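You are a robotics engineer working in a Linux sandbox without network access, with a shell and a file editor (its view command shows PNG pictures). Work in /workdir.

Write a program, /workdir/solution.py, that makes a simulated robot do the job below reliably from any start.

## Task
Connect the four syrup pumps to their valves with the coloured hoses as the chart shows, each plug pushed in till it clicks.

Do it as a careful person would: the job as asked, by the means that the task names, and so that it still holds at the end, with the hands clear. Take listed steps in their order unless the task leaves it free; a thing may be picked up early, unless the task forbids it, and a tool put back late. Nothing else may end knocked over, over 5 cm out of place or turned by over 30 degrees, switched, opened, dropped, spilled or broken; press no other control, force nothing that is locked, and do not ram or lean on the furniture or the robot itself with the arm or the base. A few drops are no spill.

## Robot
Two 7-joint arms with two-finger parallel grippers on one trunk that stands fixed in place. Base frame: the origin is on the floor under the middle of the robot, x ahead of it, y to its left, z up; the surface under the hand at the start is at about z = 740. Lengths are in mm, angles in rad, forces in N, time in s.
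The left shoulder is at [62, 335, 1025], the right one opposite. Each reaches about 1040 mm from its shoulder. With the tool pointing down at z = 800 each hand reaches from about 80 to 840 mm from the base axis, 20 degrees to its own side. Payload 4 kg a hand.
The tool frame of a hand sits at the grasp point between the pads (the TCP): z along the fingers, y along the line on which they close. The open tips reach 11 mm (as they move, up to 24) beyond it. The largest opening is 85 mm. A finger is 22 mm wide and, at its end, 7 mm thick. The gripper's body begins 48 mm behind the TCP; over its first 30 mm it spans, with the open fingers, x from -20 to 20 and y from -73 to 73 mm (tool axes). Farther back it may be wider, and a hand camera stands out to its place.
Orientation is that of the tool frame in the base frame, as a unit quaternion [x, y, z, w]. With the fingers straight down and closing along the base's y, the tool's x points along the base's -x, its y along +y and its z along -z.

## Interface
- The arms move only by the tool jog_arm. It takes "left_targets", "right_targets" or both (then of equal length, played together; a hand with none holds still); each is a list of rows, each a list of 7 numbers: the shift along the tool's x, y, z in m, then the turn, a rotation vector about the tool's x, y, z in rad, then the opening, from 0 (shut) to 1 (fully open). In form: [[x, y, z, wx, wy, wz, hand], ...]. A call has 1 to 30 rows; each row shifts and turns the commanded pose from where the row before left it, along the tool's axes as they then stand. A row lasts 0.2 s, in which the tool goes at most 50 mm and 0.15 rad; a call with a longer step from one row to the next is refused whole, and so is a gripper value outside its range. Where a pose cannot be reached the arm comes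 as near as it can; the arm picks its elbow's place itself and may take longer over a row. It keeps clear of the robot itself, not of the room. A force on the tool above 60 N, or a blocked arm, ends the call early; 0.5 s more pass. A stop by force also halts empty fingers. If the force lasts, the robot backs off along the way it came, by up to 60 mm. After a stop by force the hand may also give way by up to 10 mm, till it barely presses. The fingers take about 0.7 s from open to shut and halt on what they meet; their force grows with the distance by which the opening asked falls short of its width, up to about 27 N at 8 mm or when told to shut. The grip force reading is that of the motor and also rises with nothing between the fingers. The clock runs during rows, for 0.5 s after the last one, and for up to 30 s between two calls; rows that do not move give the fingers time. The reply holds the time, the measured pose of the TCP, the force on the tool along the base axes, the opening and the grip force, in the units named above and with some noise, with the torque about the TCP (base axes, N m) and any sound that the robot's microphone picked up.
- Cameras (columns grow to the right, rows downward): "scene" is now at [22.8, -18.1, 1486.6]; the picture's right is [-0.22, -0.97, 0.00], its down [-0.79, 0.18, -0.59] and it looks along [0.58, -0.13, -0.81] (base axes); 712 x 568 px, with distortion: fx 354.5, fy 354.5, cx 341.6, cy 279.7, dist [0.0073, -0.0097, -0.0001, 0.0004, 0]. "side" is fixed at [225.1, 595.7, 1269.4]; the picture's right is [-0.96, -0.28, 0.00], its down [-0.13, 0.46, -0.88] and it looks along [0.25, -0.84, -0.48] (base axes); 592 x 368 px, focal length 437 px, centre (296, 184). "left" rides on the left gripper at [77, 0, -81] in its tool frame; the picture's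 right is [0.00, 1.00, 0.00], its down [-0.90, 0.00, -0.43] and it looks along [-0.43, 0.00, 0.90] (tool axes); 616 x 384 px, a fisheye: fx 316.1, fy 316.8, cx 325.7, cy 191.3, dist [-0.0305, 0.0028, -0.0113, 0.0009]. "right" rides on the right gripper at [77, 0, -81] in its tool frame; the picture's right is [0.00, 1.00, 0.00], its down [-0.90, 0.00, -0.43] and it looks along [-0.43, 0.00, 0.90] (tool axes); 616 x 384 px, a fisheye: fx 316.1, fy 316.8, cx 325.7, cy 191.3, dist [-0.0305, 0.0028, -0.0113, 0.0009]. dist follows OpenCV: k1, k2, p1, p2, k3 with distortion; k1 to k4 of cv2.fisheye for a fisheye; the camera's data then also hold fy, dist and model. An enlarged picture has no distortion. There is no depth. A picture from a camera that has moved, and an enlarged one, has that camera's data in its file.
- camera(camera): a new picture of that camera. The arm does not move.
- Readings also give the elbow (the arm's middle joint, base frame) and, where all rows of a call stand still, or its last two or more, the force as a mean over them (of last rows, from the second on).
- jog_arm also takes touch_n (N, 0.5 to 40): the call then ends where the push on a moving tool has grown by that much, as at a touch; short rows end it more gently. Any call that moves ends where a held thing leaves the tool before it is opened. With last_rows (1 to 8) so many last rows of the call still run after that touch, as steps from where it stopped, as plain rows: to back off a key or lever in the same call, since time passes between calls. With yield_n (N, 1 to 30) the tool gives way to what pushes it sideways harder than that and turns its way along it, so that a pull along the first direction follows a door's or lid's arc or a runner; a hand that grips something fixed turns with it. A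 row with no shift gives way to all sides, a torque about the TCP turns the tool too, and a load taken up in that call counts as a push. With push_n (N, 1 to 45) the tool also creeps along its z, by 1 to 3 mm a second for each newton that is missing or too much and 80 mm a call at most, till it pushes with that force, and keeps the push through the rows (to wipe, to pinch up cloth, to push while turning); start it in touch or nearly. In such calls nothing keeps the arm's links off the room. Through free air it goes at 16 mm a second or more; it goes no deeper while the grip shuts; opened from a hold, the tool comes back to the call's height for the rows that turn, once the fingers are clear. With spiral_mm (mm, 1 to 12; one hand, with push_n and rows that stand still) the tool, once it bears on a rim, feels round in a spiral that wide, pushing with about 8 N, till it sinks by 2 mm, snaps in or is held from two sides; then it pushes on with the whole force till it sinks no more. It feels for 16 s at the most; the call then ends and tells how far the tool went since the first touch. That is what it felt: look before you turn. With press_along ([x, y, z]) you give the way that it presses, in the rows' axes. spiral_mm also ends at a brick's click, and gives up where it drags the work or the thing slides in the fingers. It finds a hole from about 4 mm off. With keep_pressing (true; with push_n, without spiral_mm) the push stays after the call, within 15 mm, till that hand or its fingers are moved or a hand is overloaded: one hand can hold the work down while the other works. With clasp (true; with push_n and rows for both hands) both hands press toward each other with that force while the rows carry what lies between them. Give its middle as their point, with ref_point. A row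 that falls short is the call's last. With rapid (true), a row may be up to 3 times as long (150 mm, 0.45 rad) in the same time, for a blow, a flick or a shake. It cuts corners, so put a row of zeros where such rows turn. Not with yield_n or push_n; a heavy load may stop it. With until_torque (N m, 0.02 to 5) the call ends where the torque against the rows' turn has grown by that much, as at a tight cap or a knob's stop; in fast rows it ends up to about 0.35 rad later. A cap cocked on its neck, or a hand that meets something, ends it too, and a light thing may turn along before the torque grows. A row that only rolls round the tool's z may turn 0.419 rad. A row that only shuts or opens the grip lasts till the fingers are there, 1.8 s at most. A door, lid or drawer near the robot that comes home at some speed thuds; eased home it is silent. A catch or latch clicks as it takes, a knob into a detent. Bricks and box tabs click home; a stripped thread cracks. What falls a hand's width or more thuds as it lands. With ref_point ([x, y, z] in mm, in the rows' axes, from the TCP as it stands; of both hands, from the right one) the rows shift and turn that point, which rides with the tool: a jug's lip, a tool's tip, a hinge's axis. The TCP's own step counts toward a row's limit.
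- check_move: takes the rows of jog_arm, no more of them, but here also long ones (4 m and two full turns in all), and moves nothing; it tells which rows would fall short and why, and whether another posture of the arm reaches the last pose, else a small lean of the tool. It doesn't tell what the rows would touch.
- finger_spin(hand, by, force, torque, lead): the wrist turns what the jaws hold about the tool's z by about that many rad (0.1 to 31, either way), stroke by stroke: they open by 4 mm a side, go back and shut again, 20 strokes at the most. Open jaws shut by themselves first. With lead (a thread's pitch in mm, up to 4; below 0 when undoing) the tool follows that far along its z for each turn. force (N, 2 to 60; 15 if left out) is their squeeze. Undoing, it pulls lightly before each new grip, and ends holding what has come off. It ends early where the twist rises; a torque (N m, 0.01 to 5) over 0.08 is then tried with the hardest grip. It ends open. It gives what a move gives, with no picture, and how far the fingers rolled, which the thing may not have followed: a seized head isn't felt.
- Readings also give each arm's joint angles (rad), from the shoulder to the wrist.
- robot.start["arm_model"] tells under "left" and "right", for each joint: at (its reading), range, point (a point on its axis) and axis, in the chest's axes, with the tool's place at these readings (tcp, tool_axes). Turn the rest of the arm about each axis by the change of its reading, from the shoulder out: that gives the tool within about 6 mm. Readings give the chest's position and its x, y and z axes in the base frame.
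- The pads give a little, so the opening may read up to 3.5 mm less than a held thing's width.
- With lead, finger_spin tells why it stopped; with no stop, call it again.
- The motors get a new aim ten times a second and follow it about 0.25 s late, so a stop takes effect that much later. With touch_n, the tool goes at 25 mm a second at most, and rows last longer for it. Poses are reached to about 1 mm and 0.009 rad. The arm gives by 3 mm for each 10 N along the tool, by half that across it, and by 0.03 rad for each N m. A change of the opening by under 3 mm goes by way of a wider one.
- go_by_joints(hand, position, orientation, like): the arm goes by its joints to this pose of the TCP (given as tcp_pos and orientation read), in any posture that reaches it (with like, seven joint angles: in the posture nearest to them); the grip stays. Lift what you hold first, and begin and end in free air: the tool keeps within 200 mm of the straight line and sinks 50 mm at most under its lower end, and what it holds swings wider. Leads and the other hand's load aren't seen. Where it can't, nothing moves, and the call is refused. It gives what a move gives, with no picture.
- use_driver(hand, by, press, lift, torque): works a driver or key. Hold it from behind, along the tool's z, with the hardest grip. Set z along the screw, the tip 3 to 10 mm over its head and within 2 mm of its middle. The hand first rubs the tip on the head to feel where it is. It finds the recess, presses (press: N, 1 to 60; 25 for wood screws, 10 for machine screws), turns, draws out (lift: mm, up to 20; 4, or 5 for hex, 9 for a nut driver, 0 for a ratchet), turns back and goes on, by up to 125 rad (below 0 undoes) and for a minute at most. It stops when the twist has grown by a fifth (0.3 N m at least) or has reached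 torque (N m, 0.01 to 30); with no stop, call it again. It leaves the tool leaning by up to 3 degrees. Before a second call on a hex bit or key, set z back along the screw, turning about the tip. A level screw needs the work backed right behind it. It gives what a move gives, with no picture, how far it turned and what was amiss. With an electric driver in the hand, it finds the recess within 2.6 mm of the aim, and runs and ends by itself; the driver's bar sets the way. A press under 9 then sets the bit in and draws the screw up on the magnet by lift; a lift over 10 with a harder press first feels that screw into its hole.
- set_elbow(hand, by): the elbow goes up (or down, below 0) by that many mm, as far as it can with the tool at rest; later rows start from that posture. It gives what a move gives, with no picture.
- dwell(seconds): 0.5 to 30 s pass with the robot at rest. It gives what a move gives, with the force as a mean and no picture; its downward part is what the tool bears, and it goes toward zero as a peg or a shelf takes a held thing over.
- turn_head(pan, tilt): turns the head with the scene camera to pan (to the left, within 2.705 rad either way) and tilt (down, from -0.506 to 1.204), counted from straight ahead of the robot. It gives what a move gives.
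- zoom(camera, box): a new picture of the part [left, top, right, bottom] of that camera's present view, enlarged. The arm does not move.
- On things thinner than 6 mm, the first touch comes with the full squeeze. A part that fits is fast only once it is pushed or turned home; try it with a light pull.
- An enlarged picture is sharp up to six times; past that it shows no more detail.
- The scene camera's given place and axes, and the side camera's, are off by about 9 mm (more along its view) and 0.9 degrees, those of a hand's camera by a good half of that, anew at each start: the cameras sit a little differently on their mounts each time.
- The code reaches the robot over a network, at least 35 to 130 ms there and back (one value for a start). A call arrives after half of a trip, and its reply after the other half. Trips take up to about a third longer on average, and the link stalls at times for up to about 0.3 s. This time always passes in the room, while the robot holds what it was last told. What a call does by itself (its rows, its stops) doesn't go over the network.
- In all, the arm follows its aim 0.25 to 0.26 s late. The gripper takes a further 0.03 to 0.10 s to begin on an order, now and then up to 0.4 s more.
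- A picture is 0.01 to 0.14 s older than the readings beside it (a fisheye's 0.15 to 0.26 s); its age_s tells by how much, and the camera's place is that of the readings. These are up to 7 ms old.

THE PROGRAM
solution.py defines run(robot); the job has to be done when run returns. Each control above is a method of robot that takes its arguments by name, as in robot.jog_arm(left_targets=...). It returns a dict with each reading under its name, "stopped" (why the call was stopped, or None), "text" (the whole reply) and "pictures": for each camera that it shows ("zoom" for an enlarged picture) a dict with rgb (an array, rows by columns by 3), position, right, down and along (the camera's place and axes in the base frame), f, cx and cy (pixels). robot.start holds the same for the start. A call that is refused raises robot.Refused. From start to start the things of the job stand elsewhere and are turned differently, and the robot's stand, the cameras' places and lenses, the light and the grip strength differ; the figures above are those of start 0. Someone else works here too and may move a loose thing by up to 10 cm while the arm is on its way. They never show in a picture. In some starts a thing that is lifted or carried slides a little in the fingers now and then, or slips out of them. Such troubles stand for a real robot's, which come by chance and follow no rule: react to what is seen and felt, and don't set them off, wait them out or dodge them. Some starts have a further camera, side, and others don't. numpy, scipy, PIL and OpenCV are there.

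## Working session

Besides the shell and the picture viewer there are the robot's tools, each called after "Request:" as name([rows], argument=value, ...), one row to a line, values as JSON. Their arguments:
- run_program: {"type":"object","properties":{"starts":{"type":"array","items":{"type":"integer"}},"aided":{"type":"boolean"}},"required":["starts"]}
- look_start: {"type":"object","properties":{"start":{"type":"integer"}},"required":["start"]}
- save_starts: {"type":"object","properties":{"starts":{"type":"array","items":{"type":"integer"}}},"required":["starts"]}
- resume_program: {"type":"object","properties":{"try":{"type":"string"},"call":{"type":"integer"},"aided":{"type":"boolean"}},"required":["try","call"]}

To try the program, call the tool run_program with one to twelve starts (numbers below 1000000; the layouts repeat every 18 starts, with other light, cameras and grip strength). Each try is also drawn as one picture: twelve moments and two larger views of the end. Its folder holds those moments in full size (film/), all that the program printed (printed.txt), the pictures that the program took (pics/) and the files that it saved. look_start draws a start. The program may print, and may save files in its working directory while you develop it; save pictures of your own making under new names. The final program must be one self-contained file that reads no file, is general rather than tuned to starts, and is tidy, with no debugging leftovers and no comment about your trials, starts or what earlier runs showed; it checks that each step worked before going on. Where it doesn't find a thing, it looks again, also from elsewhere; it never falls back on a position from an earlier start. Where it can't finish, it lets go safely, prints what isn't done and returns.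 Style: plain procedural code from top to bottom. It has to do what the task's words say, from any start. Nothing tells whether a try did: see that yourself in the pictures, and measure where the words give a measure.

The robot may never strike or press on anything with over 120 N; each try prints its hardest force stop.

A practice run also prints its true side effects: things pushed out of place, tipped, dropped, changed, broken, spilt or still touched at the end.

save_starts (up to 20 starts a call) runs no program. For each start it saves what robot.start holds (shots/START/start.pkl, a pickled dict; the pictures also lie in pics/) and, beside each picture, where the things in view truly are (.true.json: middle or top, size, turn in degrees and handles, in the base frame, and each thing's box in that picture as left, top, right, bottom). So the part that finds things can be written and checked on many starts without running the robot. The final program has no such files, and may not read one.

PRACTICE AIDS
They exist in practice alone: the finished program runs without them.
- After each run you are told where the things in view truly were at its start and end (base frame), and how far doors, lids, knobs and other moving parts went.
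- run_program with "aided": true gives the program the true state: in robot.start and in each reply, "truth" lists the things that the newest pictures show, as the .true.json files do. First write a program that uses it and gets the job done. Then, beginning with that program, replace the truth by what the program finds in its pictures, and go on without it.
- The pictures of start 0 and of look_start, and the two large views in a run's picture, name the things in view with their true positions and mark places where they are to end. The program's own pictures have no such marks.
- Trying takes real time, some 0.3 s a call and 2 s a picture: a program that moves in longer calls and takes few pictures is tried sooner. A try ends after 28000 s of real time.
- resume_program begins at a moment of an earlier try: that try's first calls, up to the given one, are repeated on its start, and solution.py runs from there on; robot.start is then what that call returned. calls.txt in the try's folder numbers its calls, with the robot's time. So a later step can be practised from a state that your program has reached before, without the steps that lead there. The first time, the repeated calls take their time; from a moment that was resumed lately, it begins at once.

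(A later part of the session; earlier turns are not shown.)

```bash
cd /workdir && ls && wc -l src/*.py && cat build.sh && cat src/10_head.py src/20_motion.py
```

```text
__pycache__
base.py
build.sh
calib.pkl
data
dev_collect.py
dev_log.py
dev_x.py
e40.py
e41.py
e42.py
e43.py
ed.py
geo.py
harvest.py
ikt.py
lib.py
mont.py
o.txt
pics
runs
shots
show.sh
solution.py
src
src_012
src_013
src_014
src_015
src_016
start0
summ.py
t1.py
t10.py
t11.py
t12.py
t13.py
t14.py
t15.py
t16.py
t17.py
t18.py
t19.py
t2.py
t20.py
t21.py
t22.py
t23.py
t24.py
t3.py
t30.py
t31.py
t32.py
t33.py
t34.py
t35.py
t36.py
t37.py
t38.py
t39.py
t4.py
t40.py
t41.py
t41f.py
t42.py
t43.py
t44.py
t45.py
t5.py
t6.py
t7.py
t8.py
t9.py
v
   67 src/10_head.py
  167 src/20_motion.py
   93 src/30_camera.py
  203 src/40_boxes.py
   95 src/45_chart.py
  122 src/50_table.py
  159 src/55_plugs.py
  259 src/60_plan.py
  301 src/70_handle.py
   63 src/90_main.py
 1529 total
#!/bin/bash
cd /workdir; cat src/[0-9]*.py "$@" > solution.py; python3 -m py_compile solution.py
"""Connect the four syrup pumps to their valves with the coloured hoses, as the chart shows.

The hand cameras find the two boxes, are calibrated on the sockets and the fingers, and read the chart.
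Then, hose by hose: the table is mapped, an end that cannot be gripped where it lies is moved aside,
each hand takes one plug, and the plugs are pushed in till they click and tried with a light pull.
The left hand serves the pumps, the right hand the valves.

Lengths are in mm, angles in rad, places in the base frame unless a name says otherwise.
A tool pose is (x, y, z, yaw, lean, roll); a box or a lying plug is (x, y, z, yaw).
"""
import contextlib
import itertools

import cv2
import numpy as np
from scipy import ndimage
from scipy.optimize import least_squares, linear_sum_assignment
from scipy.spatial.transform import Rotation

HANDS = ("left", "right")
SIDE = {"left": 1.0, "right": -1.0}
UP = np.array([0.0, 0.0, 1.0])
TABLE = 740.0

# Hue range (degrees) and least chroma of each hose, measured against the grey of the table.
COLOURS = {"brown": (11, 31, 0.15), "yellow": (38, 75, 0.3), "green": (80, 160, 0.16), "red": (-25, 8, 0.24)}

# The boxes. A box's frame starts on the table under the middle of its front; x goes inward.
PITCH = 55.0
SLOTS = PITCH * np.array([1.5, 0.5, -0.5, -1.5])
SOCKET_HEIGHT = 45.0
SOCKET_RADIUS = 4.5
BOX_SIZE = (100.0, 230.0, 90.0)
CAP_INSET = 48.0
CAP_HEIGHT = {"left": 108.0, "right": 120.0}

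# A plug, measured from the middle of its square body toward the nose, and the hose between two of them.
BODY_LENGTH, BODY_WIDTH, BODY_ROUNDING = 26.0, 17.7, 3.0
EDGE_ROUNDING = 2.58
NOSE_TIP, NOSE_LENGTH, COLLAR_END = 29.0, 16.0, -26.0
NOSE_RADIUS, LAST_RING = 4.0, 24.45
HOSE_WIDTH = 8.0
PLUG_SPAN = 503.0

# The arms. The wrist has to keep between two distances from the shoulder.
SHOULDER = np.array([62.0, 335.0, 1025.0])
WRIST_BEHIND = 309.5
WRIST_REACH = (264.0, 715.0)
FULL_OPENING = 85.0
FINGER_TIP = 23.5

# A plug is held with the tool leaning back from the box and the fingertips this far below the plug's middle.
LEAN = 0.16
BITE = 5.8
SHIFT_LIFT = 24.0

# The map of the table has 1 mm cells. Its corner and these areas are given from the middle between the two fronts.
MAP_CORNER = np.array([-400.0, -440.0])
MAP_SHAPE = (520, 1000)
PLUG_AREA = ((-355, 30), (-365, 450))
LAYING_AREA = ((-300, -90), (-305, 390))

MOST_STEPS = 70
MOST_IDLE_LOOKS = 6

# What is known about the robot and the table in this run; begin() says what it holds.
state = {}


# ---------------------------------------------------------------- moving

def wrap(angle):
    return (angle + np.pi) % (2 * np.pi) - np.pi


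def turn(axis, angle):
    return cv2.Rodrigues(np.eye(3)["xyz".index(axis)] * angle)[0]


def heading(yaw):
    return np.stack([np.cos(yaw), np.sin(yaw), np.zeros_like(yaw)], -1)


def unit(vector):
    return vector / np.linalg.norm(vector)


def other_hand(hand):
    return HANDS[hand == "left"]


def hand_yaw(hand, yaw):
    """The same yaw, counted through the outward side, to which this wrist turns freely."""
    return SIDE[hand] * (wrap(SIDE[hand] * yaw - 2.0) + 2.0)


def tool_axes(yaw, lean=0.0, roll=0.0):
    """The tool pointing down, its camera behind it along yaw; lean tips the fingers forward, roll to the left."""
    return turn("z", yaw) @ turn("x", roll) @ turn("y", np.pi - lean)


def shifted(pose, by):
    return pose + np.r_[by, 0, 0, 0]


def drawn_back(pose, by):
    """The pose moved back along the tool's own axis."""
    return shifted(pose, -by * tool_axes(*pose[3:])[:, 2])


def pivoted(pose, point, angles):
    """The pose turned to these angles about a point that rides with the tool."""
    return np.r_[point + tool_axes(*angles) @ tool_axes(*pose[3:]).T @ (pose[:3] - point), angles]


def wrist_distance(hand, pose):
    return np.linalg.norm(drawn_back(pose, WRIST_BEHIND)[:3] - SHOULDER * [1, SIDE[hand], 1])


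def reachable(hand, pose):
    """The pose, raised if the wrist would otherwise come too near the shoulder."""
    pose = np.array(pose, float)
    while wrist_distance(hand, pose) < WRIST_REACH[0]:
        pose[2] += 5
    return pose


def measured(hand):
    """The place and the axes of the tool by the newest readings."""
    reply = state["reply"]
    return np.array(reply[hand + "_tcp_pos"], float), Rotation.from_quat(reply[hand + "_orientation"]).as_matrix()


def force(hand):
    return np.linalg.norm(state["reply"][hand + "_wrist_force"])


def width(hand):
    return state["reply"][hand + "_grip_width"]


def resync(hand):
    """Take the measured pose for the commanded one, keeping count of whole turns."""
    place, axes = measured(hand)
    yaw, roll, tip = Rotation.from_matrix(axes @ turn("y", np.pi)).as_euler("ZXY")
    before = state["aim"][hand][3]
    state["aim"][hand] = np.r_[place, before + wrap(yaw - before), -tip, roll]


def jog(robot, rows, **options):
    """One jog_arm call; notes the reply and what was heard."""
    reply = robot.jog_arm(**{hand + "_targets": np.array(rows[hand]).tolist() for hand in rows}, **options)
    state["reply"] = reply
    state["heard"] += " " + str(reply.get("heard") or "")
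    return reply


def row_between(hand, start, end):
    back = tool_axes(*start[3:]).T
    spin = Rotation.from_matrix(back @ tool_axes(*end[3:])).as_rotvec()
    return [*(back @ (end - start)[:3] / 1000), *spin, min(1.0, state["opening"][hand] / FULL_OPENING)]


def move(robot, goals, step=40.0, **options):
    """Move hands together in straight lines to their goals, by at most step a row. True if they got there."""
    ways = {hand: goals[hand] - state["aim"][hand] for hand in goals}
    count = int(np.ceil(max(max(np.linalg.norm(way[:3]) / step, np.abs(way[3:]).sum() / 0.14, 1)
                            for way in ways.values())))
    rows = {}
    for hand, goal in goals.items():
        poses = [*np.linspace(state["aim"][hand], goal, count + 1), goal]
        rows[hand] = [row_between(hand, start, end) for start, end in zip(poses, poses[1:])]
    for first in range(0, count + 1, 30):
        stopped = jog(robot, {hand: rows[hand][first:first + 30] for hand in goals}, **options)["stopped"]
        for hand, goal in goals.items():
            state["aim"][hand] = goal - ways[hand] * max(0, count - first - 30) / count
        if stopped:
            break
    arrived = not stopped
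    for hand in goals:
        asked = state["aim"][hand]
        resync(hand)
        off = state["aim"][hand] - asked
        if not stopped and force(hand) > 3:
            # Under load the arm gives way, so the readings do not tell the commanded pose.
            state["aim"][hand] = asked
        elif stopped or np.linalg.norm(off[:3]) > 8 or np.abs(off[3:]).max() > 0.06:
            arrived = False
        else:
            state["aim"][hand] = asked + 0.3 * off
    return arrived


def set_grip(robot, openings):
    """Set the opening of each of these hands and give the fingers time."""
    state["opening"].update(openings)
    if jog(robot, {hand: [row_between(hand, *np.zeros((2, 6)))] * 3 for hand in openings})["stopped"]:
        for hand in openings:
            resync(hand)


def rest_pose(hand):
    return np.array([420.0, SIDE[hand] * 350.0, TABLE + 330.0, SIDE[hand] * 0.2, 0.0, 0.0])


def posture(hand, pose):
    """Joint angles with the elbow out, from which the wrist is free to turn between this pose and the sockets."""
    return np.array([-0.3, 0.5, -0.7, 1.5, 0.3, 1.3, 2.55 - SIDE[hand] * pose[3]])


def take_posture(robot, hand):
    """From high in free air, go by the joints to the rest pose, with the elbow out."""
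    pose = rest_pose(hand)
    orientation = Rotation.from_matrix(tool_axes(*pose[3:])).as_quat()
    with contextlib.suppress(robot.Refused):
        state["reply"] = robot.go_by_joints(hand=hand, position=pose[:3].tolist(), orientation=orientation.tolist(),
                                            like=posture(hand, pose).tolist())
        state["aim"][hand] = pose
        resync(hand)


def travel(robot, goals):
    """Move empty hands through free air. An elbow that swings over to the inside on the way is set right again."""
    move(robot, goals)
    for hand, goal in goals.items():
        joints = np.array(state["reply"][hand + "_joint angles"])
        if joints[1] < -0.1 or np.abs(joints - posture(hand, goal))[::2].max() > 1.7:
            move(robot, {hand: reachable(hand, shifted(goal, max(0, TABLE + 280 - goal[2]) * UP))})
            take_posture(robot, hand)
            move(robot, {hand: goal})


def rest(robot, hands):
    travel(robot, {hand: rest_pose(hand) for hand in hands})
```

```bash
cd /workdir && cat src/30_camera.py src/40_boxes.py
```

```text
# ---------------------------------------------------------------- pictures

def view_of(picture, fix):
    """A picture with its camera's pose, corrected by fix: a shift and a turn in the camera's own axes."""
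    axes = np.stack([picture["right"], picture["down"], picture["along"]], 1).astype(float)
    return dict(picture, origin=np.array(picture["position"], float) + axes @ fix[:3],
                axes=axes @ Rotation.from_rotvec(fix[3:]).as_matrix())


def project(view, points):
    """Pixel (column, row) of each point."""
    local = (np.asarray(points, float) - view["origin"]) @ view["axes"]
    if view.get("model") == "fisheye":
        off = np.maximum(np.hypot(local[..., 0], local[..., 1]), 1e-9)
        angle = np.minimum(np.arctan2(off, local[..., 2]), 1.4)
        scale = angle * np.polyval([*view["dist"][::-1], 1.0], angle ** 2) / off
    else:
        scale = 1 / np.maximum(local[..., 2], 1.0)
    return np.stack([view["cx"] + view["f"] * local[..., 0] * scale,
                     view["cy"] + view.get("fy", view["f"]) * local[..., 1] * scale], -1)


def sample(view, points, image=None):
    """What the picture shows at a grid of points in space; black outside the picture."""
    pixels = project(view, points).astype(np.float32)
    return cv2.remap(view["rgb"] if image is None else image, pixels[..., 0], pixels[..., 1], cv2.INTER_LINEAR)


def grid(origin, first, second, rows, columns):
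    """Points of a plane, in rows along its first axis and columns along its second."""
    return origin + np.multiply.outer(rows, first)[:, None] + np.multiply.outer(columns, second)[None]


def around(middle, reach):
    """The corners of a level square."""
    return middle + reach * np.array(list(itertools.product((-1, 1), (-1, 1), (0,))))


def pose_for_camera(hand, target, yaw, lean, distance, above=0.0):
    """The tool pose from which the hand camera sees target at that distance, that angle above the picture's middle."""
    axes, lens = tool_axes(yaw, lean), state["lens"][hand]
    sight = axes @ turn("y", above) @ lens["axes"][:, 2]
    return np.r_[target - distance * sight - axes @ lens["origin"], yaw, lean, 0.0]


def look(robot, hand, points=None):
    """A picture of that hand's camera; with points, the enlarged part that holds them."""
    if points is None:
        return view_of(robot.camera(camera=hand)["pictures"][hand], state["fix"][hand])
    place, axes = measured(hand)
    lens = state["lens"][hand]
    pixels = project(dict(lens, origin=place + axes @ lens["origin"], axes=axes @ lens["axes"]), points)
    size = np.array(lens["rgb"].shape[1::-1])
    low = np.clip(pixels.min(0), 0, size - 40)
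    high = np.clip(pixels.max(0), low + 39, size - 1)
    box = [int(edge) for edge in (*low, *high)]
    return view_of(robot.zoom(camera=hand, box=box)["pictures"]["zoom"], state["fix"][hand])


def grey_of(rgb):
    """The colour of the table: the middle one of the nearly grey, well lit pixels."""
    pixels = rgb[::3, ::3].reshape(-1, 3).astype(float)
    top = pixels.max(1)
    plain = pixels[(top > 70) & (top < 250) & (pixels.min(1) > 0.7 * top)]
    return np.median(plain, 0) if len(plain) > 50 else np.full(3, 200.0)


def hsv_of(rgb, grey):
    """Hue (degrees, -60 to 300), saturation and brightness, all measured against the grey."""
    hsv = cv2.cvtColor((rgb / grey).astype(np.float32), cv2.COLOR_RGB2HSV)
    return (hsv[..., 0] + 60) % 360 - 60, hsv[..., 1], hsv[..., 2]


def colour_masks(rgb, grey, light=1.0):
    """For each hose colour, the pixels that have it; light below 1 allows for shade."""
    hue, saturation, value = hsv_of(rgb, grey)
    return {name: (hue >= low) & (hue <= high) & (saturation > 0.19) & (saturation * value > least * light)
            for name, (low, high, least) in COLOURS.items()}


def disc(radius):
    span = np.arange(-int(radius), int(radius) + 1)
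    return (np.hypot(span[:, None], span) <= radius).astype(np.uint8)


def mean_over(image, inner, outer):
    """Mean of the image over a ring round each pixel."""
    span = np.arange(-int(outer), int(outer) + 1)
    distance = np.hypot(span[:, None], span)
    ring = ((distance >= inner) & (distance <= outer)).astype(np.float32)
    return cv2.filter2D(image.astype(np.float32), -1, ring / ring.sum())


# ---------------------------------------------------------------- the boxes

def box_points(box, local):
    """Points given in the frame of a box (x, y, z, yaw), in the base frame."""
    return np.asarray(local, float) @ turn("z", box[3]).T + box[:3]


def bench_points(local):
    """Points given from the table's surface in the middle between the two fronts, in the base frame."""
    return box_points((state["box"]["left"] + state["box"]["right"]) / 2, local)


def bench_local(points):
    """The reverse of bench_points."""
    bench = (state["box"]["left"] + state["box"]["right"]) / 2
    return (points - bench[:3]) @ turn("z", bench[3])


def sockets_of(box):
    return box_points(box, [[0, y, SOCKET_HEIGHT] for y in SLOTS])


def along_row(image, cell):
    """For each pixel, the image at the four places of a row of sockets centred there."""
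    return np.array([np.roll(image, int(round(y / cell)), 1) for y in SLOTS])


def spot_box(view, hand):
    """Score and rough pose of a box, by its row of four caps: coloured buttons (pumps) or brass knobs (valves)."""
    grey = grey_of(view["rgb"])
    centre = np.array([700.0, 0.0, TABLE + CAP_HEIGHT[hand]])
    cell = PITCH / 22
    best = (0.0, None)
    for yaw in np.radians(np.arange(-20, 21, 5)):
        points = grid(centre, heading(yaw), heading(yaw + np.pi / 2),
                      np.arange(-320, 320, cell), np.arange(-700, 700, cell))
        rgb = sample(view, points)
        hue, saturation, value = hsv_of(rgb, grey)
        dark = (value < 0.62) & (saturation * value < 0.12) & (value > 0)
        if hand == "left":
            kinds = [mean_over(mask, 0, 9 / cell) for mask in colour_masks(rgb, grey).values()]
            cap = np.max(kinds, 0) * mean_over(dark, 13 / cell, 17 / cell)
            variety = np.sum([along_row(kind, cell).max(0) > 0.5 for kind in kinds], 0) >= 3
        else:
            brass = (hue > 12) & (hue < 60) & (saturation * value > 0.15)
            cap = mean_over(brass, 0, 5.5 / cell) * mean_over(dark, 10 / cell, 15 / cell) ** 2
            variety = True
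        caps = along_row(cap, cell)
        score = (caps.min(0) + caps.mean(0)) / 2 * (caps.min(0) > 0.05) * variety
        at = np.unravel_index(score.argmax(), score.shape)
        if score[at] > best[0]:
            best = (score[at], np.r_[points[at][:2] - CAP_INSET * heading(yaw)[:2], TABLE, yaw])
    return best


def roundness(view, points, cell, hand):
    """How clearly a socket lies round each point of a grid: a dark hole (pumps) or a light rim (valves)."""
    shade = np.log(sample(view, points, view["rgb"].astype(np.float32).mean(2)) + 12)

    def at(radius, angle):
        shift = np.float32([[1, 0, -radius * np.cos(angle) / cell], [0, 1, -radius * np.sin(angle) / cell]])
        return cv2.warpAffine(shade, shift, shade.shape[::-1], borderMode=cv2.BORDER_REPLICATE)

    edges = []
    for angle in np.arange(16) * np.pi / 8:
        if hand == "left":
            edges.append(at(SOCKET_RADIUS + 1.0, angle) - at(SOCKET_RADIUS - 1.2, angle))
        else:
            rim = np.max([at(SOCKET_RADIUS + more, angle) for more in (-0.4, 0.0, 0.4)], 0)
            edges.append(rim - np.maximum(at(SOCKET_RADIUS - 1.8, angle), at(SOCKET_RADIUS + 1.8, angle)))
    return cv2.GaussianBlur(np.sort(edges, 0)[2:12].mean(0), (0, 0), 1.0)


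def peak_middle(score, points, peak):
    """The middle of a peak of the score, finer than the grid of points."""
    near = tuple(slice(max(p - 4, 0), p + 5) for p in peak)
    weight = np.maximum(score[near] - 0.5 * score[tuple(peak)], 0)
    return np.average(points[near].reshape(-1, 3), 0, weight.ravel())


def find_sockets(view, box, hand):
    """Pixels of the four sockets of a box whose pose is roughly known, or None."""
    cell = 0.4
    points = grid(box[:3], UP, heading(box[3] + np.pi / 2), np.arange(-30, 125, cell), np.arange(-135, 135, cell))
    score = roundness(view, points, cell, hand)
    peaks = np.argwhere((score == ndimage.maximum_filter(score, 15)) & (score > 0.04))
    peaks = peaks[np.argsort(-score[tuple(peaks.T)])[:25]]
    best, row = 0.0, None
    for first, last in itertools.permutations(peaks, 2):
        step = (last - first) / 3
        if abs(step[1] * cell + PITCH) > 7 or abs(step[0]) * cell > 7:
            continue
        gaps = np.linalg.norm(first + np.arange(4)[:, None, None] * step - peaks, axis=2)
        four = peaks[gaps.argmin(1)]
        total = np.log(score[tuple(four.T)]).mean() + 10
        if gaps.min(1).max() * cell < 3 and total > best:
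            best, row = total, four
    return None if row is None else project(view, [peak_middle(score, points, peak) for peak in row])


def find_socket(view, hand, expected):
    """Where the picture shows the socket that is expected there, or None."""
    cell = 0.3
    span = np.arange(-40, 41) * cell
    points = grid(expected, UP, heading(state["box"][hand][3] + np.pi / 2), span, span)
    score = roundness(view, points, cell, hand) * (np.linalg.norm(points - expected, axis=2) < 6)
    if score.max() <= 0.08:
        return None
    return peak_middle(score, points, np.unravel_index(score.argmax(), score.shape))


def fit_box(sightings, box):
    """The box's pose and the camera's mounting error that explain the sockets seen, and each view's misfit."""
    def misses(guess):
        gaps = []
        for picture, pixels in sightings:
            view = view_of(picture, guess[4:])
            reach = np.linalg.norm(sockets_of(guess) - view["origin"], axis=1)[:, None]
            gaps.append((project(view, sockets_of(guess)) - pixels) * reach / view["f"])
        return np.ravel(gaps)

    def weighed(guess):
        return np.r_[misses(guess) / 0.15, (guess[2] - TABLE) / 0.5, guess[4:7] / [4, 4, 8], guess[7:] / 0.01]

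    fit = least_squares(weighed, np.r_[box, np.zeros(6)], loss="soft_l1",
                        x_scale=[1, 1, 1, 0.01, 1, 1, 1, 0.01, 0.01, 0.01])
    return fit.x[:4], fit.x[4:], np.abs(misses(fit.x)).reshape(len(sightings), -1).max(1)


def spot_boxes(robot, hands, ahead, aside):
    """Look down with both hand cameras. Returns the rough pose of each box seen, by the hand that serves it."""
    goals = {}
    for hand in HANDS:
        target = np.array([ahead, aside + SIDE[hand] * 180, TABLE + 105])
        goals[hand] = reachable(hand, pose_for_camera(hand, target, SIDE[hand] * 0.05, 0.3, 420, 0.1))
    move(robot, goals)
    views = [look(robot, hand) for hand in HANDS]
    spotted = {hand: max((spot_box(view, hand) for view in views), key=lambda pair: pair[0]) for hand in hands}
    return {hand: box for hand, (score, box) in spotted.items() if score > 0.12}


def measure_box(robot, hand, rough):
    """Measure a box and calibrate this hand's camera on its sockets. Returns the pictures that show them, or None."""
    rest(robot, [other_hand(hand)])
    box, sightings, target = rough, [], sockets_of(rough).mean(0)
    for yaw, lean, distance, above in ((0.05, 0.5, 220, 0.05), (0.75, 0.45, 240, 0.05), (0.4, 0.25, 330, 0.0),
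                                       (0.05, 0.0, 240, -0.05), (0.05, 0.4, 300, 0.0), (0.5, 0.3, 260, 0.05),
                                       (0.25, 0.55, 250, 0.1), (0.9, 0.3, 300, 0.0)):
        move(robot, {hand: pose_for_camera(hand, target, rough[3] + SIDE[hand] * yaw, lean, distance, above)})
        view = look(robot, hand, box_points(box, [[0, y, z] for y in (-118, 118) for z in (0, 70)]))
        pixels = find_sockets(view, box, hand)
        if pixels is None:
            continue
        sightings.append((view, pixels))
        fitted, fix, misfits = fit_box(sightings, rough)
        if misfits.max() > 1.3 or np.linalg.norm(fitted[:3] - rough[:3]) > 50:
            del sightings[misfits.argmax()]
            continue
        box = fitted
        if len(sightings) == 4:
            state["box"][hand], state["fix"][hand] = box, fix
            return [view_of(view, fix) for view, _ in sightings]
    return None


def find_boxes(robot):
    """Find and measure both boxes, from other places too if need be. Returns their pictures by hand, or None."""
    views = {}
    for ahead, aside in ((680, -90), (680, 80), (680, -260), (540, -90), (800, -90)):
        missing = [hand for hand in HANDS if hand not in state["box"]]
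        for hand, rough in spot_boxes(robot, missing, ahead, aside).items():
            views[hand] = measure_box(robot, hand, rough)
        if len(state["box"]) == 2:
            return views
    return None


def finger_offset(robot, hand):
    """How far to the side of the tool's axis the camera sees the middle between the fingertips, or None."""
    place, axes = measured(hand)
    across = np.arange(-25, 25, 0.1)
    points = grid(place + (FINGER_TIP - 3) * axes[:, 2], axes[:, 0], axes[:, 1], np.arange(-9, 8.0), across)
    shade = np.log(sample(look(robot, hand, around(points.mean((0, 1)), 30)), points).max(2) + 12.0)
    edge = np.median(np.roll(shade, -6, 1) - np.roll(shade, 6, 1), 0)
    offsets, gaps = np.meshgrid(np.arange(-6, 6, 0.1), width(hand) / 2 + np.arange(-1.5, 1.6, 0.1))
    score = np.minimum(np.interp(offsets - gaps, across, edge), -np.interp(offsets + gaps, across, edge))
    return offsets.flat[score.argmax()] if score.max() > 0.4 else None


def centre_cameras(robot):
    """Correct each camera's sideways place, and with it that of its box, by the fingers seen against the table."""
    set_grip(robot, dict.fromkeys(HANDS, 24))
    for hand, box in state["box"].items():
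        for ahead in (-200, -240, -160):
            pose = reachable(hand, [*box_points(box, [ahead, SIDE[hand] * 40, 150]), SIDE[hand] * 0.2, 0, 0])
            travel(robot, {hand: pose, other_hand(hand): rest_pose(other_hand(hand))})
            offset = finger_offset(robot, hand)
            if offset is not None:
                state["fix"][hand][0] -= offset
                box[:3] -= offset * heading(box[3] + np.pi / 2)
                break
```

```bash
cd /workdir && cat src/45_chart.py src/50_table.py
```

```text
# ---------------------------------------------------------------- the chart

def glyph(rgb, light):
    """The lettering in a patch, cut to its outline and brought to one size, as a unit vector."""
    ink = rgb.min(2) if light else 255 - rgb.max(2)
    ink = cv2.morphologyEx(ink.astype(np.uint8), cv2.MORPH_TOPHAT, np.ones((15, 15), np.uint8))
    parts, count = ndimage.label(cv2.threshold(ink, 0, 1, cv2.THRESH_OTSU)[1])
    rim = np.r_[parts[:, 0], parts[:, -1], [] if light else parts[-1]]
    letters = [k for k in range(1, count + 1) if k not in rim and (parts == k).sum() > 25]
    if not letters:
        return np.zeros(48 * 16)
    left, top, across, down = cv2.boundingRect(np.isin(parts, letters).astype(np.uint8))
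    cut = cv2.resize(ink[top:top + down, left:left + across].astype(np.float32), (48, 16), interpolation=cv2.INTER_AREA)
    cut = cv2.GaussianBlur(cut, (0, 0), 1.0).ravel()
    return (cut - cut.mean()) / (cut.std() * np.sqrt(cut.size) + 1e-6)


def socket_labels(views, hand):
    """The lettering under each socket of a box, as each view shows it. That of the valves is light on dark."""
    box, labels = state["box"][hand], []
    for y in SLOTS:
        points = grid(box_points(box, [0, y, 0]), UP, heading(box[3] + np.pi / 2),
                      np.arange(33, 2, -0.5), np.arange(27.5, -27.5, -0.5))
        labels.append([glyph(sample(view, points), hand == "right") for view in views])
    return np.array(labels)


def chart_bars(rgb):
    """Colour and both ends of each coloured bar in an upright picture of the chart, from the top down."""
    bars = []
    for colour, mask in colour_masks(rgb, grey_of(rgb)).items():
        solid = cv2.morphologyEx(mask.astype(np.uint8), cv2.MORPH_OPEN, np.ones((5, 5), np.uint8))
        parts, count = ndimage.label(solid)
        found = []
        for part in range(1, count + 1):
            rows, columns = np.nonzero(parts == part)
            length = np.ptp(columns)
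            if length > 100 and 0.035 < len(rows) / length ** 2 < 0.11:
                line, ends = np.polyfit(columns, rows, 1), np.percentile(columns, [0.5, 99.5])
                found.append((length, np.c_[ends, np.polyval(line, ends)]))
        if found:
            bars.append((colour, max(found, key=lambda bar: bar[0])[1]))
    return sorted(bars, key=lambda bar: bar[1][:, 1].mean())


def read_chart(view, middle, yaw, labels):
    """For each hose colour, the number of its socket on each box (0 is leftmost); None if the chart can't be read.

    The chart is straightened by its bars, and the lettering at the ends of each bar is matched with the labels.
    """
    points = grid(middle, UP, heading(yaw + np.pi / 2), np.arange(160, -160, -1.0), np.arange(340, -340, -1.0))
    rgb = sample(view, points)
    bars = chart_bars(rgb)
    if len(bars) != len(COLOURS):
        return None
    straight = np.array([[x, 45.0 + 90 * row] for row in range(4) for x in (220, 620)])
    warp = cv2.findHomography(np.vstack([ends for _, ends in bars]), straight)[0]
    page = cv2.warpPerspective(rgb, warp, (780, 360))
    lines = {colour: {} for colour, _ in bars}
    for hand, margin, columns in (("left", 18, slice(44, 213)), ("right", 14, slice(640, 740))):
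        printed = [glyph(row[margin:-margin, columns], hand == "right") for row in np.split(page, 4)]
        likeness = np.einsum("rk,svk->rsv", printed, labels[hand]).max(2)
        rows, sockets = linear_sum_assignment(-likeness)
        if np.sort(likeness[rows, sockets])[1] < 0.6:
            return None
        for (colour, _), socket in zip(bars, sockets):
            lines[colour][hand] = int(socket)
    return lines


def study_chart(robot, box_views):
    """Look at the chart behind the boxes, from several places if need be. Returns what read_chart gives."""
    labels = {hand: socket_labels(box_views[hand], hand) for hand in HANDS}
    rest(robot, ["right"])
    yaw = state["box"]["left"][3]
    for aside, lean, distance in ((0, 0.7, 420), (70, 0.6, 400), (-70, 0.8, 460), (0, 0.5, 520)):
        middle = bench_points([215, aside, 165])
        move(robot, {"left": reachable("left", pose_for_camera("left", middle, yaw, lean, distance, 0.1))})
        for corners in (bench_points([[215, aside + y, z] for y in (-280, 280) for z in (60, 270)]), None):
            lines = read_chart(look(robot, "left", corners), middle, yaw, labels)
            if lines:
                return lines
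    return None


def socket_of(colour, hand):
    """Where that hand has to put in its plug of that hose."""
    return sockets_of(state["box"][hand])[state["lines"][colour][hand]]


def waiting():
    """The colours of the hoses that are not connected yet."""
    return [colour for colour in COLOURS if colour not in state["connected"]]


# ---------------------------------------------------------------- the table

def map_points(height=0.0):
    """The place of each cell of the map."""
    return bench_points(grid(np.r_[MAP_CORNER, height], *np.eye(3)[:2], *map(np.arange, MAP_SHAPE)))


def map_cells(points):
    return np.rint(bench_local(points)[..., :2] - MAP_CORNER).astype(np.int32)


def read_map(layer, points):
    cells = np.clip(map_cells(points), 0, np.array(MAP_SHAPE) - 1)
    return layer[cells[..., 0], cells[..., 1]]


def note_hoses(view, where=True):
    """Enter in the map which hose colour the picture shows in each cell."""
    open_view = np.ones(view["rgb"].shape[:2], np.uint8)
    for box in state["box"].values():
        corners = itertools.product((0, BOX_SIZE[0]), (-BOX_SIZE[1] / 2, BOX_SIZE[1] / 2), (0, BOX_SIZE[2] + 35))
        outline = np.clip(project(view, box_points(box, list(corners))), -9999, 9999).astype(np.int32)
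        cv2.fillConvexPoly(open_view, cv2.convexHull(outline), 0)
    points = map_points(HOSE_WIDTH * 0.75)
    seen = (sample(view, points, open_view) > 0) & where
    rgb, grey = sample(view, points), grey_of(view["rgb"])
    light = np.clip(cv2.medianBlur(rgb[..., 1].copy(), 45) / grey[1], 0.6, 1.1)
    for colour, mask in colour_masks(rgb, grey, light).items():
        mask = cv2.morphologyEx(mask.astype(np.uint8), cv2.MORPH_CLOSE, disc(1.5))
        state["map"][colour][seen] = cv2.morphologyEx(mask, cv2.MORPH_OPEN, disc(2.3))[seen]


def patch(along, across):
    """Points 2 mm apart over a level rectangle, or over several given by their ranges across."""
    return np.array([[x, y, 0] for x in np.arange(along[0], along[1] + 1, 2)
                     for low, high in across for y in np.arange(low, high + 1, 2)], float)


def bulky_things():
    """The cells of the map taken by coloured things too large to be a hose or a plug."""
    block = np.ones((36, 36), np.uint8)
    return np.max([cv2.morphologyEx(layer, cv2.MORPH_OPEN, block) for layer in state["map"].values()], 0)


def find_plugs(colour, where):
    """The plugs of that colour in these cells of the map, clearest first.

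    A plug is a body with the hose behind it and nothing of its colour beside or before it; others may cover parts.
    """
    own = state["map"][colour]
    shown = own + 0.5 * (sum(state["map"].values()) > own)
    fill = cv2.GaussianBlur(mean_over(own, 0, 9), (0, 0), 2)
    peaks = (fill == ndimage.maximum_filter(fill, 21)) & (fill > 0.55) & (mean_over(own, 18, 24) < 0.3) & where
    parts = [(shown, 1.0, patch((-12, 12), [(-7, 7)])), (shown, 0.5, patch((-45, -27), [(-2, 2)])),
             (own, -0.5, patch((-14, 14), [(-16, -14), (14, 16)])), (own, -0.5, patch((20, 36), [(-8, 8)])),
             (own, -0.5, patch((-40, -20), [(-12, -8), (8, 12)]))]
    yaws = np.radians(np.arange(-180, 180, 3))
    turns = Rotation.from_euler("z", yaws[:, None]).as_matrix()
    found = []
    for peak in map_points(BODY_WIDTH / 2)[peaks]:
        if any(np.linalg.norm(peak[:2] - plug[:2]) < 16 for _, plug in found):
            continue
        middles = peak + patch((-4, 4), [(-4, 4)])
        score = sum(weight * read_map(layer, middles[:, None, None] + points @ turns.transpose(0, 2, 1)).mean(2)
                    for layer, weight, points in parts)
        best = score.max(1).argmax()
        if score.max() > 1.12:
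            yaw = np.angle(np.exp(1j * yaws[score[best] > score.max() - 0.02]).sum())
            found.append((score.max(), np.r_[middles[best], yaw]))
    return [plug for _, plug in sorted(found, key=lambda pair: -pair[0])]


def trace_hose(colour, plug):
    """Points 8 mm apart along the hose from this plug's collar on, each with the yaw back toward the plug."""
    own = state["map"][colour]
    depth = cv2.GaussianBlur(own + 0.4 * (sum(state["map"].values()) > own), (0, 0), 2)
    place, yaw = plug[:3] + COLLAR_END * heading(plug[3]), plug[3]
    path = []
    for _ in range(56):
        options = yaw + np.radians(np.arange(-30, 31, 3))
        ahead = place - np.multiply.outer([5, 8, 12, 18], heading(options))
        support = read_map(depth, ahead).mean(0) - 0.15 * np.abs(options - yaw)
        if support.max() < 0.15:
            break
        yaw = options[support.argmax()]
        place = place - 8 * heading(yaw)
        path.append(np.r_[place[:2], TABLE + HOSE_WIDTH / 2, yaw])
    return np.array(path).reshape(-1, 4)


def lying_on(colour, path):
    """The colours of the hoses that cross over this one."""
    points = np.linspace(path[:-1, :3], path[1:, :3], 4, endpoint=False).reshape(-1, 3)
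    hidden = read_map(cv2.dilate(state["map"][colour], disc(2)), points) == 0
    return {other for other, layer in state["map"].items() if (read_map(layer, points)[hidden] > 0).any()}


def loose_plugs(colour):
    """The plugs of that colour that lie on the table, by the hand that is to take them."""
    cells = bench_local(map_points())[..., :2]
    low, high = np.transpose(PLUG_AREA)
    inside = ((cells > low) & (cells < high)).all(2)
    plugs = find_plugs(colour, inside & (cv2.dilate(bulky_things(), disc(15)) == 0))
    for pair in itertools.combinations(plugs, 2):
        if -140 < np.linalg.norm(pair[0][:2] - pair[1][:2]) - PLUG_SPAN < 25:
            return dict(zip(HANDS, sorted(pair, key=lambda plug: -plug[1])))
    return {HANDS[int(bench_local(plug[:3])[1] < 0)]: plug for plug in plugs[:1]}


def survey(robot, viewpoint):
    """Map the hoses from above with both hand cameras, from one of three viewpoints, and note the loose plugs."""
    ahead, aside, height = ((-188, 190, 400), (-130, 250, 380), (-230, 150, 430))[viewpoint % 3]
    yaw = state["box"]["left"][3]
    travel(robot, {hand: reachable(hand, [*bench_points([ahead, side * aside, height]), yaw + side * 0.05, 0, 0])
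                   for hand, side in SIDE.items()})
    state["map"] = {colour: np.zeros(MAP_SHAPE, np.uint8) for colour in COLOURS}
    for hand, edge in (("left", 470), ("right", -400)):
        half = bench_points([[x, y, 0] for x in (-360, 60) for y in (-SIDE[hand] * 30, edge / 2, edge)])
        note_hoses(look(robot, hand, half), SIDE[hand] * bench_local(map_points())[..., 1] > -15)
    state["plugs"] = {colour: loose_plugs(colour) for colour in waiting()}
```

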